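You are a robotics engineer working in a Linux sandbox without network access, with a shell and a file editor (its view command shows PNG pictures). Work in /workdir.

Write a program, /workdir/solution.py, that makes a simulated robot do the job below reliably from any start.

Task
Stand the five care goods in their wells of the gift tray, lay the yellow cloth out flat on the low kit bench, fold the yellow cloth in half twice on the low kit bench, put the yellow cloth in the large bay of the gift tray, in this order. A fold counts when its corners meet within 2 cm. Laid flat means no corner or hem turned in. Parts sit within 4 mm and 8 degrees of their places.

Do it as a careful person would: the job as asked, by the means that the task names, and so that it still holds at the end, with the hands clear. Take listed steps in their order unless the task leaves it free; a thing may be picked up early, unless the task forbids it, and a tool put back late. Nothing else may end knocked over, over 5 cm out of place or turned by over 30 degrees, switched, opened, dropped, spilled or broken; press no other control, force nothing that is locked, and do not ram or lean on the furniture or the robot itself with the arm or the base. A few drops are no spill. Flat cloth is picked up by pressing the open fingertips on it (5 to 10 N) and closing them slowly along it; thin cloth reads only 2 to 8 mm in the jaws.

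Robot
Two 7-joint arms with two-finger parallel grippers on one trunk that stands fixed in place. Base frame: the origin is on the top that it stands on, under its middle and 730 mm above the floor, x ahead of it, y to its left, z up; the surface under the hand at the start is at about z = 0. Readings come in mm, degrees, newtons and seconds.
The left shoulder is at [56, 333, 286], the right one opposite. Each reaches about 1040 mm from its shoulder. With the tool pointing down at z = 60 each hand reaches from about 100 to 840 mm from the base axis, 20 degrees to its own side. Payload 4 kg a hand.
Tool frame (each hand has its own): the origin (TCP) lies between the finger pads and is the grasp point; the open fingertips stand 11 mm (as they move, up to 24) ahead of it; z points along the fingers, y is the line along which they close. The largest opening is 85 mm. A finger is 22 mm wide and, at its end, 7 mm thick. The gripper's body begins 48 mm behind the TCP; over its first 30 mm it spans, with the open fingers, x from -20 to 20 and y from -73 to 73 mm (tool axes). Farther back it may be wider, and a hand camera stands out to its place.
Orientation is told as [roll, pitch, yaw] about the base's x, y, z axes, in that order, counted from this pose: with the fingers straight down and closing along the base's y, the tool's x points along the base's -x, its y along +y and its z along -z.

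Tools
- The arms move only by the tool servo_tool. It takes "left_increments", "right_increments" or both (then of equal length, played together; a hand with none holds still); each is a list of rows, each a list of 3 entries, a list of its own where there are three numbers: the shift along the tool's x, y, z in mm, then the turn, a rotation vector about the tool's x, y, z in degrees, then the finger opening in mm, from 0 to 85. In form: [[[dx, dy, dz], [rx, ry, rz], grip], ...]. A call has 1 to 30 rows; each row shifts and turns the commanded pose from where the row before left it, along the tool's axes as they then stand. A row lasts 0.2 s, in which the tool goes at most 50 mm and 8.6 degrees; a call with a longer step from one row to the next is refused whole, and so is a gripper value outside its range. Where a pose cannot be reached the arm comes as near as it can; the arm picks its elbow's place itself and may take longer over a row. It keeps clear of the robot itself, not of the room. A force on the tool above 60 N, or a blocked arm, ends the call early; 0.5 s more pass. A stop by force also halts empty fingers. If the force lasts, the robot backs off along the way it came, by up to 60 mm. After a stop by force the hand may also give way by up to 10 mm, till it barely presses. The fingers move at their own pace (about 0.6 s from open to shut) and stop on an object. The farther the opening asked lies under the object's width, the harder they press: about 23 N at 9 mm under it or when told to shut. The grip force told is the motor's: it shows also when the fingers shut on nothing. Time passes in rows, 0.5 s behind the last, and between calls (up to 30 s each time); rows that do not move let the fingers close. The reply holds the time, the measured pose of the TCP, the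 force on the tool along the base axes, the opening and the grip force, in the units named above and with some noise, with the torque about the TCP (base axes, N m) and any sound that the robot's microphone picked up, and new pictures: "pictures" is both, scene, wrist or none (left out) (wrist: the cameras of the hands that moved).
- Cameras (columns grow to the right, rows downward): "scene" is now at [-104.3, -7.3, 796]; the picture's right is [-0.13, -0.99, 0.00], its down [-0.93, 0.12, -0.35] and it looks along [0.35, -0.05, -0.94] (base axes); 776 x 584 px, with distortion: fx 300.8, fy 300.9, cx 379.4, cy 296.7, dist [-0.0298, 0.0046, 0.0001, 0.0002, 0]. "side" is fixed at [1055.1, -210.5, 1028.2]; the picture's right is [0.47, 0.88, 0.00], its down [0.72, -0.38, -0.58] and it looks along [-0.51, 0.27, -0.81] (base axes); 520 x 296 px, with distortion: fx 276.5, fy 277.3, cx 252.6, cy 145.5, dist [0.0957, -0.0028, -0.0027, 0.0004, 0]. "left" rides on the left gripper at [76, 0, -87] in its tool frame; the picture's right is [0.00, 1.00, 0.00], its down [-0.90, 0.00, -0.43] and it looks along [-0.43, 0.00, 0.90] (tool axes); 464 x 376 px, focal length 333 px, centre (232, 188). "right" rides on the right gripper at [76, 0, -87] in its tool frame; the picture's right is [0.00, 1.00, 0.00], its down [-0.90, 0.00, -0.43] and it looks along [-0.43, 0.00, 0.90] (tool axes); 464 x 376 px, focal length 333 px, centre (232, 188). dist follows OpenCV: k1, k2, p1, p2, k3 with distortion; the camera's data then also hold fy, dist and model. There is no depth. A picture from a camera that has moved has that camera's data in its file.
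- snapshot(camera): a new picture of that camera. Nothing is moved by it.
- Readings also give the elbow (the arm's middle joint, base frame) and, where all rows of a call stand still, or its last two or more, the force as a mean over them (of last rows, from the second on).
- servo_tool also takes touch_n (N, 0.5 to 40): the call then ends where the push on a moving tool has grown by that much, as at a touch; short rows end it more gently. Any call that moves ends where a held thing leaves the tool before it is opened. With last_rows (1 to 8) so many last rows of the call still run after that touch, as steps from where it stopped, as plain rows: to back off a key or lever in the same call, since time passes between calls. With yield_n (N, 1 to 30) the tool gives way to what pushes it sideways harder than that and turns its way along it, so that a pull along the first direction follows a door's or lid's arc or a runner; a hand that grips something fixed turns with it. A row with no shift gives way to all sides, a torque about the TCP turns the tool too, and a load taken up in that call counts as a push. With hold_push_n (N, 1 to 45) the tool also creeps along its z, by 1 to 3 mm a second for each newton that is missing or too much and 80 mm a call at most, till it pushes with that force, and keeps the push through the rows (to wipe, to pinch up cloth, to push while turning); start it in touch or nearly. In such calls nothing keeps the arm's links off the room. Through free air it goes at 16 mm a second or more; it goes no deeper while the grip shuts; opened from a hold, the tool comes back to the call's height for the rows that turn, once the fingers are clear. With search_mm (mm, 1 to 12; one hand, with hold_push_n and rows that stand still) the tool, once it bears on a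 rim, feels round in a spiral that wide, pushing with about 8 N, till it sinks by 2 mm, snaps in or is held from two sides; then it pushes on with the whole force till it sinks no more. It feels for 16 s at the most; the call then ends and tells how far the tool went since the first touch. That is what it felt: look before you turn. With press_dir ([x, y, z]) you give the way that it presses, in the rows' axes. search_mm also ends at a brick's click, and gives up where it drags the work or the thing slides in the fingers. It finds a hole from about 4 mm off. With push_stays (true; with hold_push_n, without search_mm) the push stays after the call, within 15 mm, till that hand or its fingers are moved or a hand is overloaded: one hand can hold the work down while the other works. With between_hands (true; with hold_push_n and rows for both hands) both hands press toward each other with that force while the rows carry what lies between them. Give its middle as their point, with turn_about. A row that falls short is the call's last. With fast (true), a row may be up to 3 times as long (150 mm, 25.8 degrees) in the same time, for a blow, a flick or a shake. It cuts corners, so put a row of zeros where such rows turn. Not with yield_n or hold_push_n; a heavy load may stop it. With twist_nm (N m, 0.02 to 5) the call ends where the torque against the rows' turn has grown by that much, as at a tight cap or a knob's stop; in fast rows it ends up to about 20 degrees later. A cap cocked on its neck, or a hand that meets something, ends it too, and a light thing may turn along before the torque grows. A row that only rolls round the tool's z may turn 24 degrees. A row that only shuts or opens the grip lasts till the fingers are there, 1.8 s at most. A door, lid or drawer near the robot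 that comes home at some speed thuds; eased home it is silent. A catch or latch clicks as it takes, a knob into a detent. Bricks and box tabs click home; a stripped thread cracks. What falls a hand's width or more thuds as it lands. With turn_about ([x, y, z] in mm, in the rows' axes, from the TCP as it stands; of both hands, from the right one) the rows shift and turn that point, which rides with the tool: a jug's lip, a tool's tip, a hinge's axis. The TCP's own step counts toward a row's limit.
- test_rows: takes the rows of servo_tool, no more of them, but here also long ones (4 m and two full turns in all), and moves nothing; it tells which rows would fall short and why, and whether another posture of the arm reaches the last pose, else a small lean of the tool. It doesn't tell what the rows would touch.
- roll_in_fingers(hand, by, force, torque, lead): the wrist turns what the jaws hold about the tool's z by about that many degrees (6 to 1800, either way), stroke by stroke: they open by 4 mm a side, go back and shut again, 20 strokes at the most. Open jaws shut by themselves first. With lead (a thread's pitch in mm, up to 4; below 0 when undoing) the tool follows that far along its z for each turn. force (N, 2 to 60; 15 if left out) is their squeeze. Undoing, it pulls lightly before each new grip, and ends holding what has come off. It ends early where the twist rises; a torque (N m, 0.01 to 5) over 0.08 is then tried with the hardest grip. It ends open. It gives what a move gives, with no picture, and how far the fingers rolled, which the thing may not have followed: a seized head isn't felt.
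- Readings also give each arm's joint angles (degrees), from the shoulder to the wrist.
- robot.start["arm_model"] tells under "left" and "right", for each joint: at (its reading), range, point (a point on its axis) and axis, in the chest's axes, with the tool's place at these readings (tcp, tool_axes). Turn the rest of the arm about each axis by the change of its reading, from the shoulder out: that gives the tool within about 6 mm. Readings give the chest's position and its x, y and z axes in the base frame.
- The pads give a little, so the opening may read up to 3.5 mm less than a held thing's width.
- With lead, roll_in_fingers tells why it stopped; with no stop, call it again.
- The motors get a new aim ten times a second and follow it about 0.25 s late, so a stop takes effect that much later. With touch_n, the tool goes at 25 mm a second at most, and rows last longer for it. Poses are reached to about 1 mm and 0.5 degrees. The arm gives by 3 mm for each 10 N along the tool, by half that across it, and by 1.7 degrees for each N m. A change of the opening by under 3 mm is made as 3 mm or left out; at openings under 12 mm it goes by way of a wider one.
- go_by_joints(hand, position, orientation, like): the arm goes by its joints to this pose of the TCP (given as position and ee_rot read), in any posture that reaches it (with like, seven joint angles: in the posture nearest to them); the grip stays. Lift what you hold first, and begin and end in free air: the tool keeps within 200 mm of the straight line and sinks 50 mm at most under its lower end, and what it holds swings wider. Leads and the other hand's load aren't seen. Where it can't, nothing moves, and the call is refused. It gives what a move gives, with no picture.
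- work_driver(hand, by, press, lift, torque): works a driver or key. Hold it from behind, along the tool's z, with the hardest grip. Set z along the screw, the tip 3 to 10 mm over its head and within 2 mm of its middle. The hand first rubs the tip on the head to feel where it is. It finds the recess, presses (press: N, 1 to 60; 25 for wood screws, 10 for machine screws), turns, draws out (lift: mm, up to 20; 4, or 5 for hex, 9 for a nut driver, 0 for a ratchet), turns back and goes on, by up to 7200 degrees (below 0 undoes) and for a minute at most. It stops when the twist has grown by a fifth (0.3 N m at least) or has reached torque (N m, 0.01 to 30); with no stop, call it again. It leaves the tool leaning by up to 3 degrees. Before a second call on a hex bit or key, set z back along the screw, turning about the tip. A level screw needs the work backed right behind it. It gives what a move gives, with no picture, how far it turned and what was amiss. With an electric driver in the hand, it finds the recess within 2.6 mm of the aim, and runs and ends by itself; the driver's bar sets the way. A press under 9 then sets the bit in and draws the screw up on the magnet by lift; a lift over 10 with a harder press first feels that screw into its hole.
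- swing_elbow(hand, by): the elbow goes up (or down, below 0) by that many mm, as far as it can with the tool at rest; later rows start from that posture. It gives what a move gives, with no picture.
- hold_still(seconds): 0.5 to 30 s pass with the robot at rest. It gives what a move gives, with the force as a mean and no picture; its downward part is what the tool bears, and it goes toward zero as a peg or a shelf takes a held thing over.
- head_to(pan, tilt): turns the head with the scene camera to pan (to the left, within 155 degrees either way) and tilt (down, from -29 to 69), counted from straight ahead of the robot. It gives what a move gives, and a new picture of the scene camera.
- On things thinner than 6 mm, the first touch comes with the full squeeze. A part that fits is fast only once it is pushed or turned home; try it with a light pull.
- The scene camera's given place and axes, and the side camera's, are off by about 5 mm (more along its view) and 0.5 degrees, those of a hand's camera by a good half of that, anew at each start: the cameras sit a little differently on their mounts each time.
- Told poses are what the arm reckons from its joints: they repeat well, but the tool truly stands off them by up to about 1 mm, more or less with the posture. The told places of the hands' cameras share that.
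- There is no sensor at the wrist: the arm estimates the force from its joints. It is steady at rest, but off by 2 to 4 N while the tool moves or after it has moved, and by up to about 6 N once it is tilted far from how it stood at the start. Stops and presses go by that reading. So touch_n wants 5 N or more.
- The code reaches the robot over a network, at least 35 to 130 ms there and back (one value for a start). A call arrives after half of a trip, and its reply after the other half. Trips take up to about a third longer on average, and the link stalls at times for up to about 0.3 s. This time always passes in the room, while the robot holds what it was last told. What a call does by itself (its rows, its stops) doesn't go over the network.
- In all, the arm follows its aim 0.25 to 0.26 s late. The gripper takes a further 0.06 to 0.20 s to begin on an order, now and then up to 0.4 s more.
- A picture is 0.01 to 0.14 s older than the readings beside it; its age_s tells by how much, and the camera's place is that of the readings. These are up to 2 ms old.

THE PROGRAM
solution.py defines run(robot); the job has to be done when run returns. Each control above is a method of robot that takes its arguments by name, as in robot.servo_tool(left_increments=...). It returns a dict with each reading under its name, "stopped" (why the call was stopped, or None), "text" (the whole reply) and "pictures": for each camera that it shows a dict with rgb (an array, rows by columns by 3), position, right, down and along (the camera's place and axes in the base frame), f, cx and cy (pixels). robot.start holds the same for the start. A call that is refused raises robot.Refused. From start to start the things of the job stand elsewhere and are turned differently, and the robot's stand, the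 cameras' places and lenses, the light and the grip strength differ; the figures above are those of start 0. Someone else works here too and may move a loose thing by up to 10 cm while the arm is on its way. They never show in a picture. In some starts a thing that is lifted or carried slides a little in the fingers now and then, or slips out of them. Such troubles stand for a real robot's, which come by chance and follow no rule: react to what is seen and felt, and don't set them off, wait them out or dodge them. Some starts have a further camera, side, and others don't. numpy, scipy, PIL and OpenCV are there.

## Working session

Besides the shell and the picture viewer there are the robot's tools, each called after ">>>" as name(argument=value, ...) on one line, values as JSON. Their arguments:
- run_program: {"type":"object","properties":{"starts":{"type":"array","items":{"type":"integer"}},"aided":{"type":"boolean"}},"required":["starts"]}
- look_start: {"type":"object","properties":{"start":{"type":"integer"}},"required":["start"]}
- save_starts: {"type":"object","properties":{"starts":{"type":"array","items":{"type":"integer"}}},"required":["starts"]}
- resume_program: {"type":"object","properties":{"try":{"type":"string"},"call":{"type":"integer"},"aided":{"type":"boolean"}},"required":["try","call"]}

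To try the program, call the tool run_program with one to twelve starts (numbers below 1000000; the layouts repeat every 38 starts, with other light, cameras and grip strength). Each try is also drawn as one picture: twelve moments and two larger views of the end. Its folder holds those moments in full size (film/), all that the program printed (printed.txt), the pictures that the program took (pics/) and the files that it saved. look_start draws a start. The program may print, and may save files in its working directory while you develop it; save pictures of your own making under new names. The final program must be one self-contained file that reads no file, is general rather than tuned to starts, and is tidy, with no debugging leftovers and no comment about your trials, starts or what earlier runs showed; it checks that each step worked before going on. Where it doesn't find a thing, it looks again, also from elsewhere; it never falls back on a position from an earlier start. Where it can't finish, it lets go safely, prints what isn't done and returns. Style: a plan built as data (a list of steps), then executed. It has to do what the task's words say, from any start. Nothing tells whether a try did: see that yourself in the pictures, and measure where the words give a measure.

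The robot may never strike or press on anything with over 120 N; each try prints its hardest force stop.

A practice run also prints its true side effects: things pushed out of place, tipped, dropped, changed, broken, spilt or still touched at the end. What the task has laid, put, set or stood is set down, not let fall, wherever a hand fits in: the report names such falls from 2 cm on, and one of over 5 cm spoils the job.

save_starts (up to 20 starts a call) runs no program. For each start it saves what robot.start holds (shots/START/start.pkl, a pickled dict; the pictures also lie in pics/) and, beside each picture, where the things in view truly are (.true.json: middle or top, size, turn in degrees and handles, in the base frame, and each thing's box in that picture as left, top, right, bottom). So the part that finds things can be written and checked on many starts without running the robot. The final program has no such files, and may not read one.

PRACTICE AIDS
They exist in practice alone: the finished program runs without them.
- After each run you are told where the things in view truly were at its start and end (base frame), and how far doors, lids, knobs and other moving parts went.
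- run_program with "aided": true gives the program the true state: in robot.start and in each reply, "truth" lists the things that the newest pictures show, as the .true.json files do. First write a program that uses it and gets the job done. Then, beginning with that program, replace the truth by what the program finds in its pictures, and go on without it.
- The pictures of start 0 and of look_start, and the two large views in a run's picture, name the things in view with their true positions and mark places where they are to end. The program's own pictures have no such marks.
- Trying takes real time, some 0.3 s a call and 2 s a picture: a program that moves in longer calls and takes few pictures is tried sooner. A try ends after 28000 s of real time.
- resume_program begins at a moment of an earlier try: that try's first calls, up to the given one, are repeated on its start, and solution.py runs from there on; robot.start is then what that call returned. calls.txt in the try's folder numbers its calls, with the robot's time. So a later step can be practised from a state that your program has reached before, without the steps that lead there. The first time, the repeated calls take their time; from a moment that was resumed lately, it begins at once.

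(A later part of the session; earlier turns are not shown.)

```bash
cd /workdir; ls; wc -l dev/*.py | tail -80
```

```text
__pycache__
dev
pics
runs
shots
solution.py
start0
   539 dev/cloth_029.py
   247 dev/cloth_old.py
    17 dev/data.py
    40 dev/dbg.py
   269 dev/e1.py
    30 dev/e2.py
     4 dev/ed.py
   149 dev/find.py
   403 dev/goods.py
    14 dev/hv.py
    30 dev/mock.py
    15 dev/mont.py
    14 dev/rv.py
   156 dev/sheet.py
   108 dev/sheet_old.py
     4 dev/starts.py
    39 dev/sv.py
    31 dev/t1.py
    16 dev/t10.py
    30 dev/t11.py
    15 dev/t12.py
     9 dev/t13.py
    13 dev/t14.py
    10 dev/t15.py
    18 dev/t16.py
     7 dev/t17.py
    29 dev/t18.py
    10 dev/t19.py
    12 dev/t2.py
    15 dev/t20.py
    13 dev/t21.py
    11 dev/t22.py
    10 dev/t23.py
    16 dev/t24.py
     8 dev/t25.py
     9 dev/t26.py
    13 dev/t27.py
    21 dev/t28.py
    11 dev/t29.py
    46 dev/t3.py
    17 dev/t30.py
    11 dev/t31.py
    23 dev/t32.py
    23 dev/t33.py
    11 dev/t34.py
    15 dev/t35.py
    18 dev/t36.py
    13 dev/t37.py
    12 dev/t38.py
    23 dev/t39.py
    11 dev/t4.py
    10 dev/t40.py
    23 dev/t41.py
     8 dev/t42.py
     7 dev/t43.py
    13 dev/t44.py
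    10 dev/t45.py
     9 dev/t46.py
    12 dev/t47.py
     7 dev/t48.py
    17 dev/t49.py
     8 dev/t5.py
     5 dev/t50.py
    13 dev/t6.py
    34 dev/t7.py
     9 dev/t8.py
    25 dev/t9.py
     7 dev/truth.py
   380 dev/vis.py
    33 dev/x1.py
    13 dev/x2.py
    22 dev/x3.py
     4 dev/x4.py
     5 dev/x5.py
    83 dev/x6.py
    16 dev/x7.py
    23 dev/x8.py
    66 dev/xlib.py
    35 dev/xs.py
  6137 total
```

```bash
cd /workdir; cat dev/cloth.py
```

```text
# ---------------------------------------------------------------- handling the cloth

# xy is where the fingers meet. If anchored, the finger that lies toward `across` stays where it was set down.
Pinch = namedtuple('Pinch', 'xy across width anchored')
# length is what hangs under the fingers; gap is what the hands are drawn apart to, turning in line with each other.
# grip is how the cloth is taken: 'pinch' for the top layer, 'gather' for two layers, 'nip' for a raised edge.
Hold = namedtuple('Hold', 'pinches forward length gap lean splay grip tilt', defaults=(None, 0, 0, 'pinch', 0))
# Where cloth is laid: its middle, the height there, the headings allowed, how far it is dragged, what it is lifted over.
Spot = namedtuple('Spot', 'centre floor angles drags over lean', defaults=(0, None, (150, 100, 60), 0, 0))
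Stance = namedtuple('Stance', 'centre angle gap z lean twist', defaults=(0,))
Plan = namedtuple('Plan', 'carry pinches pick lift lay')
SIGN = {'left': 1, 'right': -1}
SKIM = 4.5
BOTH_HANDS = np.array([395.0, -45.0, 0.0])


def leaning(toward, angle):
    """The turn that moves the hand's body toward a direction."""
    return turn(angle * at(left_of(toward), 0))


def hem_pinch(tip, side, width, inset):
    along = tip.sides[side]
    return Pinch(tip.point + (width + 9) * along + inset * (1, -1)[side] * left_of(along), heading(along), width, True)


def blend(a, b, count):
    return [Stance(*(u + (v - u) * (k + 1) / count for u, v in zip(a, b))) for k in range(count)]


class Carry:
    """One or two hands that hold the cloth, as a pair; a stance's angle is the heading from the right to the left one."""

    def __init__(self, yaws, twists, forward, splay):
        self.hands, self.yaws, self.twists, self.forward, self.splay = list(yaws), yaws, twists, forward, splay

    def pose(self, hand, stance):
        out = SIGN[hand] * way(stance.angle)
        yaw = stance.angle + self.yaws[hand] + (stance.twist - 1) * self.twists[hand]
        R = leaning(way(stance.angle + self.forward), stance.lean) @ leaning(out, self.splay) @ rpy(0, 0, yaw)
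        return at(stance.centre + out * stance.gap / 2, stance.z) - tip_length(0) * R[:, 2], R

    def paths(self, stances):
        return {hand: [self.pose(hand, stance) for stance in stances] for hand in self.hands}


class Handler:
    """Looks at the cloth, draws it along the bench, picks it up and lays it down."""

    def __init__(self, arms, bench):
        self.arms, self.bench = arms, bench
        self.where = bench.heap.p[:2] if bench.heap else None
        bench.heap, self.misses = None, 0
        grid = Chart(BOTH_HANDS[:2], 120, 0, 5).points.reshape(-1, 3)
        self.centre = grid[(np.minimum(self.room(grid), 230) - 0.6 * np.linalg.norm(grid - BOTH_HANDS, axis=1)).argmax(), :2]

    def room(self, points):
        """How far points on the bench lie from its edges, the things on it and the robot's own feet."""
        feet = [np.linalg.norm(points[:, :2] - foot[:2], axis=1) - 110 for foot in (*self.arms.shoulder.values(), np.zeros(2))]
        return np.min([self.bench.top.inset(points), *feet] + [solid.distance(points) for solid in self.bench.solids()], 0)

    def ground(self, xy):
        """The height of what lies under a place."""
        levels = np.arange(0, 100, 1.0)
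        filled = np.min([solid.distance(np.array([at(xy, z) for z in levels])) for solid in self.bench.solids()], 0) < 0.5
        return levels[filled].max(initial=0)

    def park(self, hand):
        arms = self.arms
        p, home = arms.pose(hand)[0], (arms.shoulder[hand] + [280, SIGN[hand] * 240, -60], rpy(0, 0, 180 + 30 * SIGN[hand]))
        if np.linalg.norm(p - home[0]) > 20:
            arms.go({hand: [(at(p, max(p[2], 135)),), (*home, 85)]})
        if np.linalg.norm(arms.pose(hand)[0] - home[0]) > 40:
            log('PARK by joints')
            arms.go_by_joints(hand, *home)
        arms.straighten(hand)

    def glance(self, pan):
        """Where the head camera sees the cloth, or None."""
        self.arms.now = self.arms.robot.head_to(pan=pan, tilt=62)
        self.bench.note_heap([View(self.arms.now['pictures']['scene'])], self.bench.top.p, 720)
        heap, self.bench.heap = self.bench.heap, None
        return heap and heap.p[:2]

    def see(self, distance=420, floor=0):
        """Finds the cloth and takes its outline."""
        self.park('right')
        for pan in (0, 0, 25, -25, 50):
            where = self.glance(pan) if self.where is None else self.where
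            if where is None:
                continue
            log('  SEE', where)
            sheet = Sheet(self.bench.look(at(where, floor), distance, 15, (-115, 0, 115)), where, floor)
            keep(self.arms, self.bench, sheet, where)
            self.where = sheet.middle if sheet.share > 0.04 else None
            if self.where is not None and np.linalg.norm(sheet.middle - where) < (90 if sheet.whole else 30):
                log('SHEET', int(100 * sheet.share), sheet.middle, oc(self.arms))
                return sheet
        return None

    def route(self, carry, pick, angle, hold, spot, drag):
        """The stances that lift the cloth till it hangs, and those that then lay it down by drawing it forward."""
        forward, length = way(angle + carry.forward), hold.length
        start, gap = spot.centre - forward * (length / 2 + drag), hold.gap or pick.gap * (1.005 if hold.grip == 'gather' else 1.015)
        low = pick._replace(z=45 if hold.gap else min(length + 25, 280), lean=pick.lean * (hold.grip != 'nip'))
        profile = ((0, length + 35, 0), (5, length + 10, 0), (0.6 * drag + 15, length - 24, 0.1),
                   (length + drag - 40, 30, 0.8), (length + drag, 6 + 0.25 * hold.lean, 1))
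        lay = [Stance(start + s * forward, angle, gap, spot.floor + z, spot.lean + (hold.lean - spot.lean) * share) for s, z, share in profile]
        high = lay[0]._replace(centre=start if spot.over or not gap else spot.centre, gap=gap - 15 * bool(hold.gap), z=length + 35 + spot.over)
        lift = blend(low, high, 2 + int(abs(angle - pick.angle) / 20) + 2 * bool(spot.over))
        if spot.over:
            lift = [stance._replace(z=min(2 * stance.z - low.z, high.z)) for stance in lift]
        return [low] + lift, lay

    def margin(self, carry, stances, hold, spot):
        """How much room the arms and the laid cloth have on a route; below 0 it can't be taken."""
        arms, paths, worst = self.arms, carry.paths(stances), 30
        for hand, poses in paths.items():
            rolls = np.unwrap([arms.posture(hand, *pose).roll for pose in poses], period=360)
            worst = min(worst, 162 - np.abs(rolls).max(), *(arms.ease(hand, *pose, passing=True) for pose in poses))
            if worst < 0:
                return worst
            worst = min(worst, 20 + clearance(hand_balls(16 if hold.grip == 'nip' else 40, 0), poses, self.bench.solids()).min() * 5)
        if len(paths) == 2:
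            worst = min(worst, *(3 * arms.apart(*poses) for poses in zip(paths['left'], paths['right'])))
        end, forward = stances[-1], way(stances[-1].angle + carry.forward)
        cloth = [at(end.centre - back * forward + side * (end.gap / 2 + 30) * way(end.angle), 0)
                 for back in np.linspace(-20, hold.length + 30, 5) for side in (-1, 0, 1)]
        if spot.floor:
            return min(worst, *(np.linalg.norm(stance.centre - arms.shoulder['left'][:2]) / 2 - 57 for stance in stances))
        return min(worst, self.room(np.array(cloth)).min() / 2 + 3)

    def plan(self, hold, spot):
        """Chooses the hands, how they are turned and which way the cloth is laid: (worth, Plan or None)."""
        best, pair = (0, None), len(hold.pinches) == 2
        orders = [dict(zip(order, hold.pinches)) for order in itertools.permutations(HANDS, len(hold.pinches))]
        for pinches in orders:
            places = np.array([pinches[hand].xy for hand in HANDS if hand in pinches])
            angle = 90 + wrap(heading(places[0] - places[-1]) - 90) if pair else hold.forward
            if pair and abs(angle - 90) > 115:
                continue
            pick = Stance(places.mean(0), angle, np.linalg.norm(places[0] - places[-1]), self.ground(places[0]) + 0.2 * hold.tilt, hold.tilt, 1)
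            twists = {h: wrap(p.across - angle - 180 * (h == 'left')) * bool(hold.gap) for h, p in pinches.items()}
            forwards = (90, -90) if hold.forward is None else (math.copysign(90, wrap(hold.forward - angle)) * pair,)
            ends = (spot.angles or range(0, 181, 15)) if pair else [a + k for a in spot.angles or range(0, 360, 15) for k in (-360, 0, 360) if abs(a + k - angle) < 270]
            for forward, *flips in itertools.product(forwards, *[(90, -90)] * len(pinches)):
                carry = Carry({h: p.across + flip - angle for (h, p), flip in zip(pinches.items(), flips)}, twists, forward, hold.splay)
                if any(self.arms.ease(hand, *carry.pose(hand, pick)) < 0 for hand in pinches):
                    continue
                for end, drag in itertools.product(sorted(ends, key=lambda end: abs(end - angle)), spot.drags):
                    bias = (1 if 'left' in pinches else 0.5) / (1 + abs(end - angle) / 200) * drag
                    if 10 * bias > best[0]:
                        lift, lay = self.route(carry, pick, end, hold, spot, drag)
                        worth = bias * min(self.margin(carry, [pick] + lift + lay, hold, spot), 10)
                        best = (worth, Plan(carry, pinches, pick, lift, lay)) if worth > best[0] else best
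        log('  plan', best[0], best[1] and [list(best[1][1]), round(best[1][2].angle), round(best[1][4][0].angle), best[1][0].forward, round(np.linalg.norm(best[1][4][0].centre-best[1][4][-1].centre)-hold.length)])
        return best

    def touch(self, hands):
        self.arms.go({h: [(at(self.arms.pose(h)[0], 10),)] for h in hands}, step=4, touch_n=6)

    def slide_fingers(self, widths, anchors, force):
        """Slides the pressing fingertips to new openings; an anchor is the side of the finger that keeps its place."""
        rows = {}
        for hand, width in widths.items():
            before = self.arms.grip[hand]
            steps = [before] + [before + (width - before) * share for share in (0, 0.3, 0.6, 1, 1)]
            rows[hand] = [[[0, anchors[hand] * (a - b) / 2, tip_length(a) - tip_length(b)], [0, 0, 0], b] for a, b in zip(steps, steps[1:])]
        self.arms.play(rows, hold_push_n=force)

    def take(self, plan, anchors, hold, top):
        """Takes hold of the cloth, coming down from the height top, and lifts it a little; true if the grip is sound."""
        arms, (carry, pinches, pick) = self.arms, plan[:3]

        def over(hand, z):
            p, R = carry.pose(hand, pick)
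            return p - z * R[:, 2] - anchors[hand] * pinches[hand].width / 2 * R[:, 1] * [1, 1, -1], R, pinches[hand].width
        for hand in HANDS:
            if hand not in pinches:
                self.park(hand)
                continue
            p, R, width = over(hand, top + 65)
            here = arms.pose(hand)[0]
            aside = at(-way(pick.angle) * max(0, 220 - pick.gap), 0) * (hand == 'right' and len(pinches) == 2)
            arms.go({hand: [(at(here, max(here[2], 135)),), (p + aside, R, width), (p,)]})
        for z in (top + 4, top):
            arms.go({h: [over(h, z), (None,)] for h in pinches}, step=25)
        if hold.grip == 'gather':
            loose, closed = pinches
            self.gather(plan, closed)
            arms.go({closed: [carry.pose(closed, pick._replace(z=SKIM + 15, gap=pick.gap - 2))]}, step=10)
            self.gather(plan, loose)
            if WATCH: stage(arms, 'shut', 'wrist', pinches)
            if not 2.3 - 0.2 * self.misses < arms.width(loose) < 7 + 2 * self.misses:
                return False
        else:
            self.touch(pinches)
            self.nip(plan) if hold.grip == 'nip' else self.slide_fingers(dict.fromkeys(pinches, 0), anchors, 8)
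        arms.go(carry.paths([pick._replace(z=pick.z + 45)]), step=15)
        if WATCH: stage(arms, 'z40', 'wrist', pinches)
        return self.holding(pinches, 2.2 - 0.3 * self.misses if hold.grip == 'nip' else 0.5)

    def gather(self, plan, hand):
        """Pushes two layers up into a tent, then shuts on it without pressing, so that the lower one isn't held back."""
        arms = self.arms
        self.touch([hand])
        part = plan.pinches[hand].width - 23
        self.slide_fingers({hand: part}, {hand: 0}, 9)
        arms.go({hand: [raised(arms.pose(hand), 6.7)]})
        if WATCH and hand == plan.carry.hands[0]: stage(arms, 'part', 'wrist', plan.pinches)
        arms.go({hand: [plan.carry.pose(hand, plan.pick._replace(z=SKIM))] + [(None, None, w) for w in np.linspace(part, 0, 5)] + [(None,)]})

    def nip(self, plan):
        """Shuts leaning fingers on a raised edge; the lower one skims the bench, the upper one comes straight down."""
        arms, hand = self.arms, plan.carry.hands[0]
        arms.go({hand: [raised(arms.pose(hand), 2.5)]})
        (p, R), width = arms.pose(hand), arms.grip[hand]
        step = R[:, 1] * [1, 1, -1] * np.sign(R[2, 1])
        arms.go({hand: [(p + step * (width - max(w, 4)) / 2 - UP, R, w) for w in np.linspace(width, 0, 7)] + [(None,)]})

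    def holding(self, hands, thickness=0.5):
        return all(self.arms.width(hand) > thickness for hand in hands)

    def let_go(self, plan, anchors, pressing, lifted=True):
        """Opens the fingers, either smoothing the pinched ridge out or just over the cloth, and draws the hands back."""
        arms, hands = self.arms, plan.carry.hands
        if pressing:
            if not lifted:
                arms.go(plan.carry.paths([plan.pick._replace(z=plan.pick.z + SKIM)]), step=10)
            self.touch(hands)
            self.slide_fingers({h: plan.pinches[h].width + 4 for h in hands}, anchors, 6)
        else:
            arms.go({h: [(None,) if lifted else raised(plan.carry.pose(h, plan.pick), 4), (None, None, 26), (None,)] for h in hands}, step=15)
        end = plan.lay[-1] if lifted else plan.pick
        arms.go({h: [backed(arms.pose(h), 20), (at(arms.pose(h)[0], 100), plan.carry.pose(h, end._replace(lean=end.lean / 3))[1])] for h in hands}, step=25)
        if len(hands) == 2:
            (p, _), (q, _) = map(arms.pose, HANDS)
            arms.go({'right': [(q + unit(q - p) * max(0, 230 - np.linalg.norm(q - p)),)]})

    def relay(self, hold, spot, plan, top=14):
        """Picks the cloth up, lets it hang and lays it down; true if it stayed in the fingers."""
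        arms, (carry, pinches, pick, lift, lay) = self.arms, plan
        anchors = {h: p.anchored * np.sign(carry.pose(h, pick)[1][:2, 1] @ way(p.across)) for h, p in pinches.items()}
        log(' HOLD', 1, [np.round(p.xy).tolist() for p in hold.pinches]); log('  plan', list(pinches), round(pick.angle), round(lay[0].angle), carry.forward)
        if not self.take(plan, anchors, hold, top):
< truncated lines 248-290 >
...)
        for (points, angles), hand, flip in itertools.product(paths, HANDS, (0, 180)):
            yaws = outward + flip + angles - angles[0] + np.linspace(0, 1, len(angles)) * wrap(angles[0] - outward)
            poses = [(at(xy, 25), rpy(0, 0, yaw)) for xy, yaw in zip(points, yaws)]
            if (min(arms.ease(hand, *pose) for pose in poses) > 1 and clearance(hand_balls(22, 22), poses, self.bench.solids()).min() > 0
                    and np.abs(np.diff([arms.posture(hand, *pose).roll for pose in poses])).max() < 180):
                break
        else:
            return False
        log(' HOLD', 1, np.round(points[::3]).tolist()); log('  plan tow', hand, angles[[0, -1]])
        self.park(HANDS[hand == 'left'])
        here = arms.pose(hand)[0]
        arms.go({hand: [(at(here, max(here[2], 135)),), (at(points[0], 110), poses[0][1], 22), (at(points[0], 42),), (None,)]})
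        self.touch([hand])
        arms.go({hand: [(at(p, arms.pose(hand)[0][2]), R) for p, R in poses[:1] + poses]}, step=16, angle=6, hold_push_n=7)
        show(arms, '  towed', [hand])
        arms.go({hand: [raised(arms.pose(hand), 15), raised(arms.pose(hand), 90)]}, step=25)
        self.where = points[-1] - 150 * way(angles[-1])
        return True

    def wipe(self, places, middle, marks, width=0, floor=0):
        """Skims from the first mark to the second, presses and draws on to the third; false if that is out of reach.

        The marks are measured from one or two places, away from the middle."""
        arms, options = self.arms, []

        def stroke(hand, place, flip):
            out, away = unit(place - middle), place - arms.shoulder[hand][:2]
            lean = np.interp(np.linalg.norm(away), (150, 280), (28, 0))
            R = leaning(unit(away), lean) @ rpy(0, 0, heading(away) + 2 * flip if lean else heading(out) + flip)
            return [(at(place + mark * out, floor + SKIM + 0.1 * lean) - tip_length(0) * R[:, 2], R) for mark in marks]
        for hands, *flips in itertools.product(itertools.permutations(HANDS, len(places)), *[range(0, 360, 90)] * len(places)):
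            strokes = dict(zip(hands, map(stroke, hands, places, flips)))
            room = min(clearance(hand_balls(width, width), poses, self.bench.solids()).min() for poses in strokes.values())
            apart = arms.apart(*(strokes[h][0] for h in HANDS)) / 2 if len(hands) == 2 else 99
            options.append((min(*(arms.ease(h, *pose) for h in hands for pose in strokes[h]), apart, 10 * room), strokes))
        ease, strokes = max(options, key=lambda option: option[0])
        log(' HOLD', 1, np.round(places).tolist()); log('  plan wipe', ease)
        if ease < 1:
            return False
        for hand in sorted(HANDS, key=strokes.__contains__):
            if hand not in strokes:
                self.park(hand)
                continue
            here, (p, R) = arms.pose(hand)[0], strokes[hand][0]
            arms.go({hand: [(at(here, max(here[2], 135)),), (at(p, 135), R, width), (p + 22 * UP,)]})
        arms.go({h: poses[:2] for h, poses in strokes.items()}, step=12)
        self.touch(strokes)
        arms.go({h: [(None,), (arms.pose(h)[0] + poses[2][0] - poses[1][0],)] for h, poses in strokes.items()},
                step=3 if len(places) == 2 else 8, hold_push_n=7)
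        arms.go({h: [raised(arms.pose(h), 15), raised(arms.pose(h), 110)] for h in strokes}, step=25)
        self.where = middle
        return True


def middles_of(corners):
    return (corners + np.roll(corners, 1, 0)) / 2


class Folder(Handler):
    """Lays the cloth flat, folds it and puts it in the tray."""
    CREASE = 165

    def __init__(self, arms, bench):
        super().__init__(arms, bench)
        self.sheet = self.short = self.crease = self.spine = self.loose = None
        self.setbacks, self.chance = -1, np.random.default_rng(1)

    def lift_and_lay(self, hold, top, over=0):
        """Hangs the cloth from a hold and lays it in the middle of the bench; false if no arm can."""
        spot = Spot(self.centre, drags=(60,), over=over)
        plan = self.plan(hold, spot)[1]
        if plan:
            self.relay(hold, spot, plan, top)
        return bool(plan)

    def hang(self, a, b):
        """Hangs the cloth from two pinches at its edge and draws that taut, so that what is tucked in drops out."""
        gap = max(SIDE - 2 * a.width - 7, np.linalg.norm(a.xy - b.xy))
        return self.lift_and_lay(Hold((a, b), heading(-left_of(b.xy - a.xy)), SIDE - 25, gap), 22)

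    def peel(self, xy, outward):
        """Hangs the cloth from one place of its top layer."""
        tilt = np.interp(np.linalg.norm(xy - self.arms.shoulder['left'][:2]), (150, 250), (20, 0))
        away = heading(xy - self.arms.shoulder['left'][:2]) if tilt else heading(outward)
        return self.lift_and_lay(Hold((Pinch(xy, away + 90, 36, False),), away, 1.25 * SIDE, tilt=tilt), 40, 15)

    def draw_out(self, sheet, tip):
        return self.tow(tip, self.tow_path(sheet, tip.inner(27)))

    def smooth(self, sheet, corner, inward):
        """Brushes a corner out, or draws it inward so that what is turned under rolls out."""
        lack = sheet.blunt(corner)
        return self.wipe([corner], sheet.middle, (-lack - 8, -lack - 8, -3 * lack - 15) if inward and lack > 12 else (-55, -18 - lack / 3, 20))

    def square(self, sheet, allowed):
        """Pulls the shorter diagonal of a skewed cloth out; false if it needs none or can't be reached."""
        a, b = min(sheet.corners[::2], sheet.corners[1::2], key=lambda ends: np.linalg.norm(ends[0] - ends[1]))
        lack = math.sqrt(2) * SIDE - np.linalg.norm(a - b)
        log('  lack', lack)
        self.short = unit(b - a) if self.short is None else self.short
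        return lack > allowed and self.wipe([a, b], (a + b) / 2, (-30, -30, lack / 2 - 28), 22)

    def moves(self, sheet, stalled, tows):
        """What may open the cloth further: (merit, place, action)."""
        doubled = sheet.share < 0.6 and (stalled or self.loose is not None)
        grasp = ((38, 8), (36, 5), (42, 11))[stalled % 3] if doubled else ((44, 13), (50, 15), (48, 14))[stalled % 3]
        cloth, count = sheet.chart.points[sheet.mask > 0][:, :2], len(sheet.ring)
        pairs = list(itertools.permutations(sheet.tips, 2))
        pairs += [(tip, sheet.partner(tip, sign * far))[::sign] for tip in sheet.tips for sign in (1, -1) for far in (205, 235)]
        for a, b in pairs:
            chord = b.point - a.point
            between = [tip for tip in sheet.tips if 0 < (tip.index - a.index) % count < (b.index - a.index) % count]
            chance = ((0.13 + a.worth ** 2) * (0.13 + b.worth ** 2) * np.prod([1 - tip.worth for tip in between])
                      * np.interp(np.mean((cloth - a.point) @ left_of(chord) < 0), (0.1, 0.45), (1, 0.1))
                      * np.interp(np.linalg.norm(chord), (150, 170, SIDE + 10, SIDE + 30), (0, 1, 1, 0.15)))
            pinches = hem_pinch(a, 0, *grasp), hem_pinch(b, 1, *grasp)
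            astray = max(sheet.outside(pinch.xy + k * pinch.width / 2 * way(pinch.across)) for pinch in pinches for k in (-1, 1))
            chance *= np.interp(astray, (-2, 6), (1, 0))
            if chance > 0.008:
                log('   pair', a.point, b.point, round(100 * chance))
                yield 1.6 * chance, (a.point + b.point) / 2, functools.partial(self.hang, *pinches)
        for tip in sheet.tips:
            yield 0.01 + (0.04 + 0.6 * tip.worth) * (tows > 0 and sheet.share < 0.55), tip.point, functools.partial(self.draw_out, sheet, tip)
            merit = (0.012 + 0.01 * tip.worth) * (100 if stalled % 6 == 5 and sheet.share < 0.85 else 1)
            yield merit, tip.point, functools.partial(self.peel, tip.inner(24), -sum(tip.sides))
        for corner in sheet.corners if sheet.share > 0.895 and stalled % 4 < 3 else ():
            yield 2 + (sheet.flaw(corner) + sheet.blunt(corner)) / 10, corner, functools.partial(self.smooth, sheet, corner, stalled % 4 == 1)
        yield 0.001, sheet.middle, functools.partial(self.peel, sheet.middle, sheet.middle)

    def weigh(self, sheet, place, tried):
        """What a move at a place is worth for not having been tried, and for lying where the folded cloth opens."""
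        weight = 0.3 ** sum(np.linalg.norm(place - old) < 25 for old in tried[-3:])
        return weight if self.loose is None else weight * 10 ** (unit(place - sheet.middle) @ self.loose)

    def lay_flat(self):
        self.setbacks += 1
        best, stalled, stretches, tows, tried = 0, 0, 0, 0 if self.setbacks else 2, []
        self.short = None
        for _ in range(ROUNDS):
            sheet = self.sheet = self.see()
            if not sheet:
                return False
            best, stalled = (sheet.share, 0) if sheet.share > best + 0.02 else (max(sheet.share, best - 0.03), stalled + 1)
            flaw, misfit = max(map(sheet.flaw, sheet.corners)), sheet.misfit(SIDE - 8, SIDE - 8)
            log(' misfit', np.array(misfit), np.array(list(map(sheet.flaw, sheet.corners))), stalled)
            if sheet.share > 0.89 and max(misfit) < 16 + stalled and flaw < 15 + 2 * stalled:
                if self.square(sheet, 9 + 6 * stretches):
                    stretches += 1
                    continue
                foldable = self.first_fold(sheet) and self.bench.top.inset(np.pad(sheet.corners, ((0, 0), (0, 1)))).min() > 0
                if foldable and flaw < 11 + 1.5 * stalled and misfit[1] < 7 + min(stalled, 5):
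                    return True
                stalled = stalled if foldable else 3
            moves = [(merit * self.weigh(sheet, place, tried) * self.chance.uniform(1, 1 + 0.5 * (stalled > 1)), place, action)
                     for merit, place, action in self.moves(sheet, stalled, tows)]
            for merit, place, action in sorted(moves, key=lambda move: -move[0]):
                log('  try', action.func.__name__, round(100 * merit))
                if action():
                    tried.append(place)
                    tows -= action.func == self.draw_out
                    self.short, self.loose = self.short if action.func == self.smooth else None, None
                    break
        return False

    def first_fold(self, sheet):
        """The hold, spot and plan for folding the flat cloth so that the right hand gets its loose edge, or None."""
        middles, options = middles_of(sheet.corners), []
        for a, b in zip(middles, np.roll(middles, 2, 0)):
            line = unit(b - a)
            pinches = tuple(Pinch(p, heading(line) + 90, 40, False) for p in (a + 14 * line, b - 14 * line))
            hold, spot = Hold(pinches, heading(line) + 90, SIDE / 2 - 10, lean=25), Spot(self.centre, angles=[self.CREASE])
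            worth, plan = self.plan(hold, spot)
            if plan:
                suits = self.short @ way(plan.pick.angle) * (self.short @ way(plan.pick.angle + plan.carry.forward)) < 0
                options.append((worth * (4 if suits else 1) * (10 if plan.carry.forward < 0 else 1), hold, spot, plan))
        return max(options, key=lambda option: option[0])[1:] if options else None

    def folded(self, length, floor=0):
        """Looks at the cloth; true if its layers lie on each other as a rectangle of this length and half its side."""
        self.sheet = self.see(200 + length / 2, floor)
        if self.sheet: log(' misfit', np.array(self.sheet.misfit(length, SIDE / 2)), np.array(list(map(self.sheet.flaw, self.sheet.corners))))
        slack = self.setbacks + 4 * (length == SIDE)
        return bool(self.sheet) and all(np.less(self.sheet.misfit(length, SIDE / 2), np.array([11, 16, 13]) + slack))

    def fold_once(self):
        hold, spot, plan = self.first_fold(self.sheet)
        self.crease = way(plan.lay[0].angle + plan.carry.forward)
        self.loose = -self.crease
        self.relay(hold, spot, plan)
        return self.folded(SIDE)

    def fold_again(self):
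        """Takes the halved cloth across its middle, with the hands back to back, and lays it down doubled."""
        for inset, width in INSETS:
            middles = middles_of(self.sheet.corners)
            loose, crease = (middles[pick(middles @ self.crease)] for pick in (np.argmin, np.argmax))
            line = unit(crease - loose)
            pinches = Pinch(loose + inset * line - left_of(line), heading(line) + 90, width, False), Pinch(crease - 8 * line, heading(line) + 90, 45, False)
            hold, spot = Hold(pinches, None, SIDE / 2 - 14, lean=25, splay=3, grip='gather'), Spot(self.centre)
            plan = self.plan(hold, spot)[1]
            if not plan:
                break
            if self.relay(hold, spot, plan, 24):
                self.spine = way(plan.lay[0].angle + plan.carry.forward)
                self.loose = unit(-self.spine - np.sign(line @ way(plan.pick.angle)) * way(plan.lay[0].angle))
                return self.folded(SIDE / 2)
            sheet = self.see(350)
            if not sheet or sheet.share < 0.4:
                break
            self.wipe([sheet.middle + end * left_of(line) for end in (-115, 115)], sheet.middle, (0, 0, 3 + max(0, 0.49 - sheet.share) * SIDE), 22)
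            if not self.folded(SIDE):
                break
            log('STEP fold_again retry'); log('STEP fold_once True')
        return False

    def pack(self):
        """Takes the packet by the middle of its raised spine and draws it over the rim into the bay."""
        for _ in range(3):
            p, R = self.bench.tray
            corners = Sheet(self.sheet.views, self.sheet.middle, 11).corners
            middles = middles_of(corners)
            k = (middles @ self.spine).argmax()
            inward = left_of(unit(corners[k] - corners[k - 1]))
            hold = Hold((Pinch(middles[k] + 17 * inward, heading(inward), 30, True),), heading(-inward), SIDE / 2 - 12, lean=25, grip='nip', tilt=12)
            spot = Spot((p + R @ [-6, 35, 0])[:2], Tray.FLOOR, [heading(R[:, 0])], (62,), 80, 38)
            plan = self.plan(hold, spot)[1]
            if not plan:
                break
            if self.relay(hold, spot, plan, 10):
                self.loose = way(heading(self.loose) + heading(R[:, 0]) - heading(self.spine))
                return self.in_bay()
            if not self.folded(SIDE / 2):
                break
        return False

    def in_bay(self):
        """Pats the packet's loose corner down and checks that it lies folded within the bay."""
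        neat = self.folded(SIDE / 2, Tray.FLOOR)
        if self.sheet and self.sheet.share < 0.28:
            corner = self.sheet.corners[(self.sheet.corners @ self.loose).argmax()]
            if self.wipe([corner], self.sheet.middle, (-50, -14, -14), floor=Tray.FLOOR + 3):
                neat = self.folded(SIDE / 2, Tray.FLOOR)
        if not neat:
            return False
        p, R = self.bench.tray
        return np.abs((self.sheet.corners - p[:2]) @ R[:2, :2] - [0, 35]).max() < 102
```

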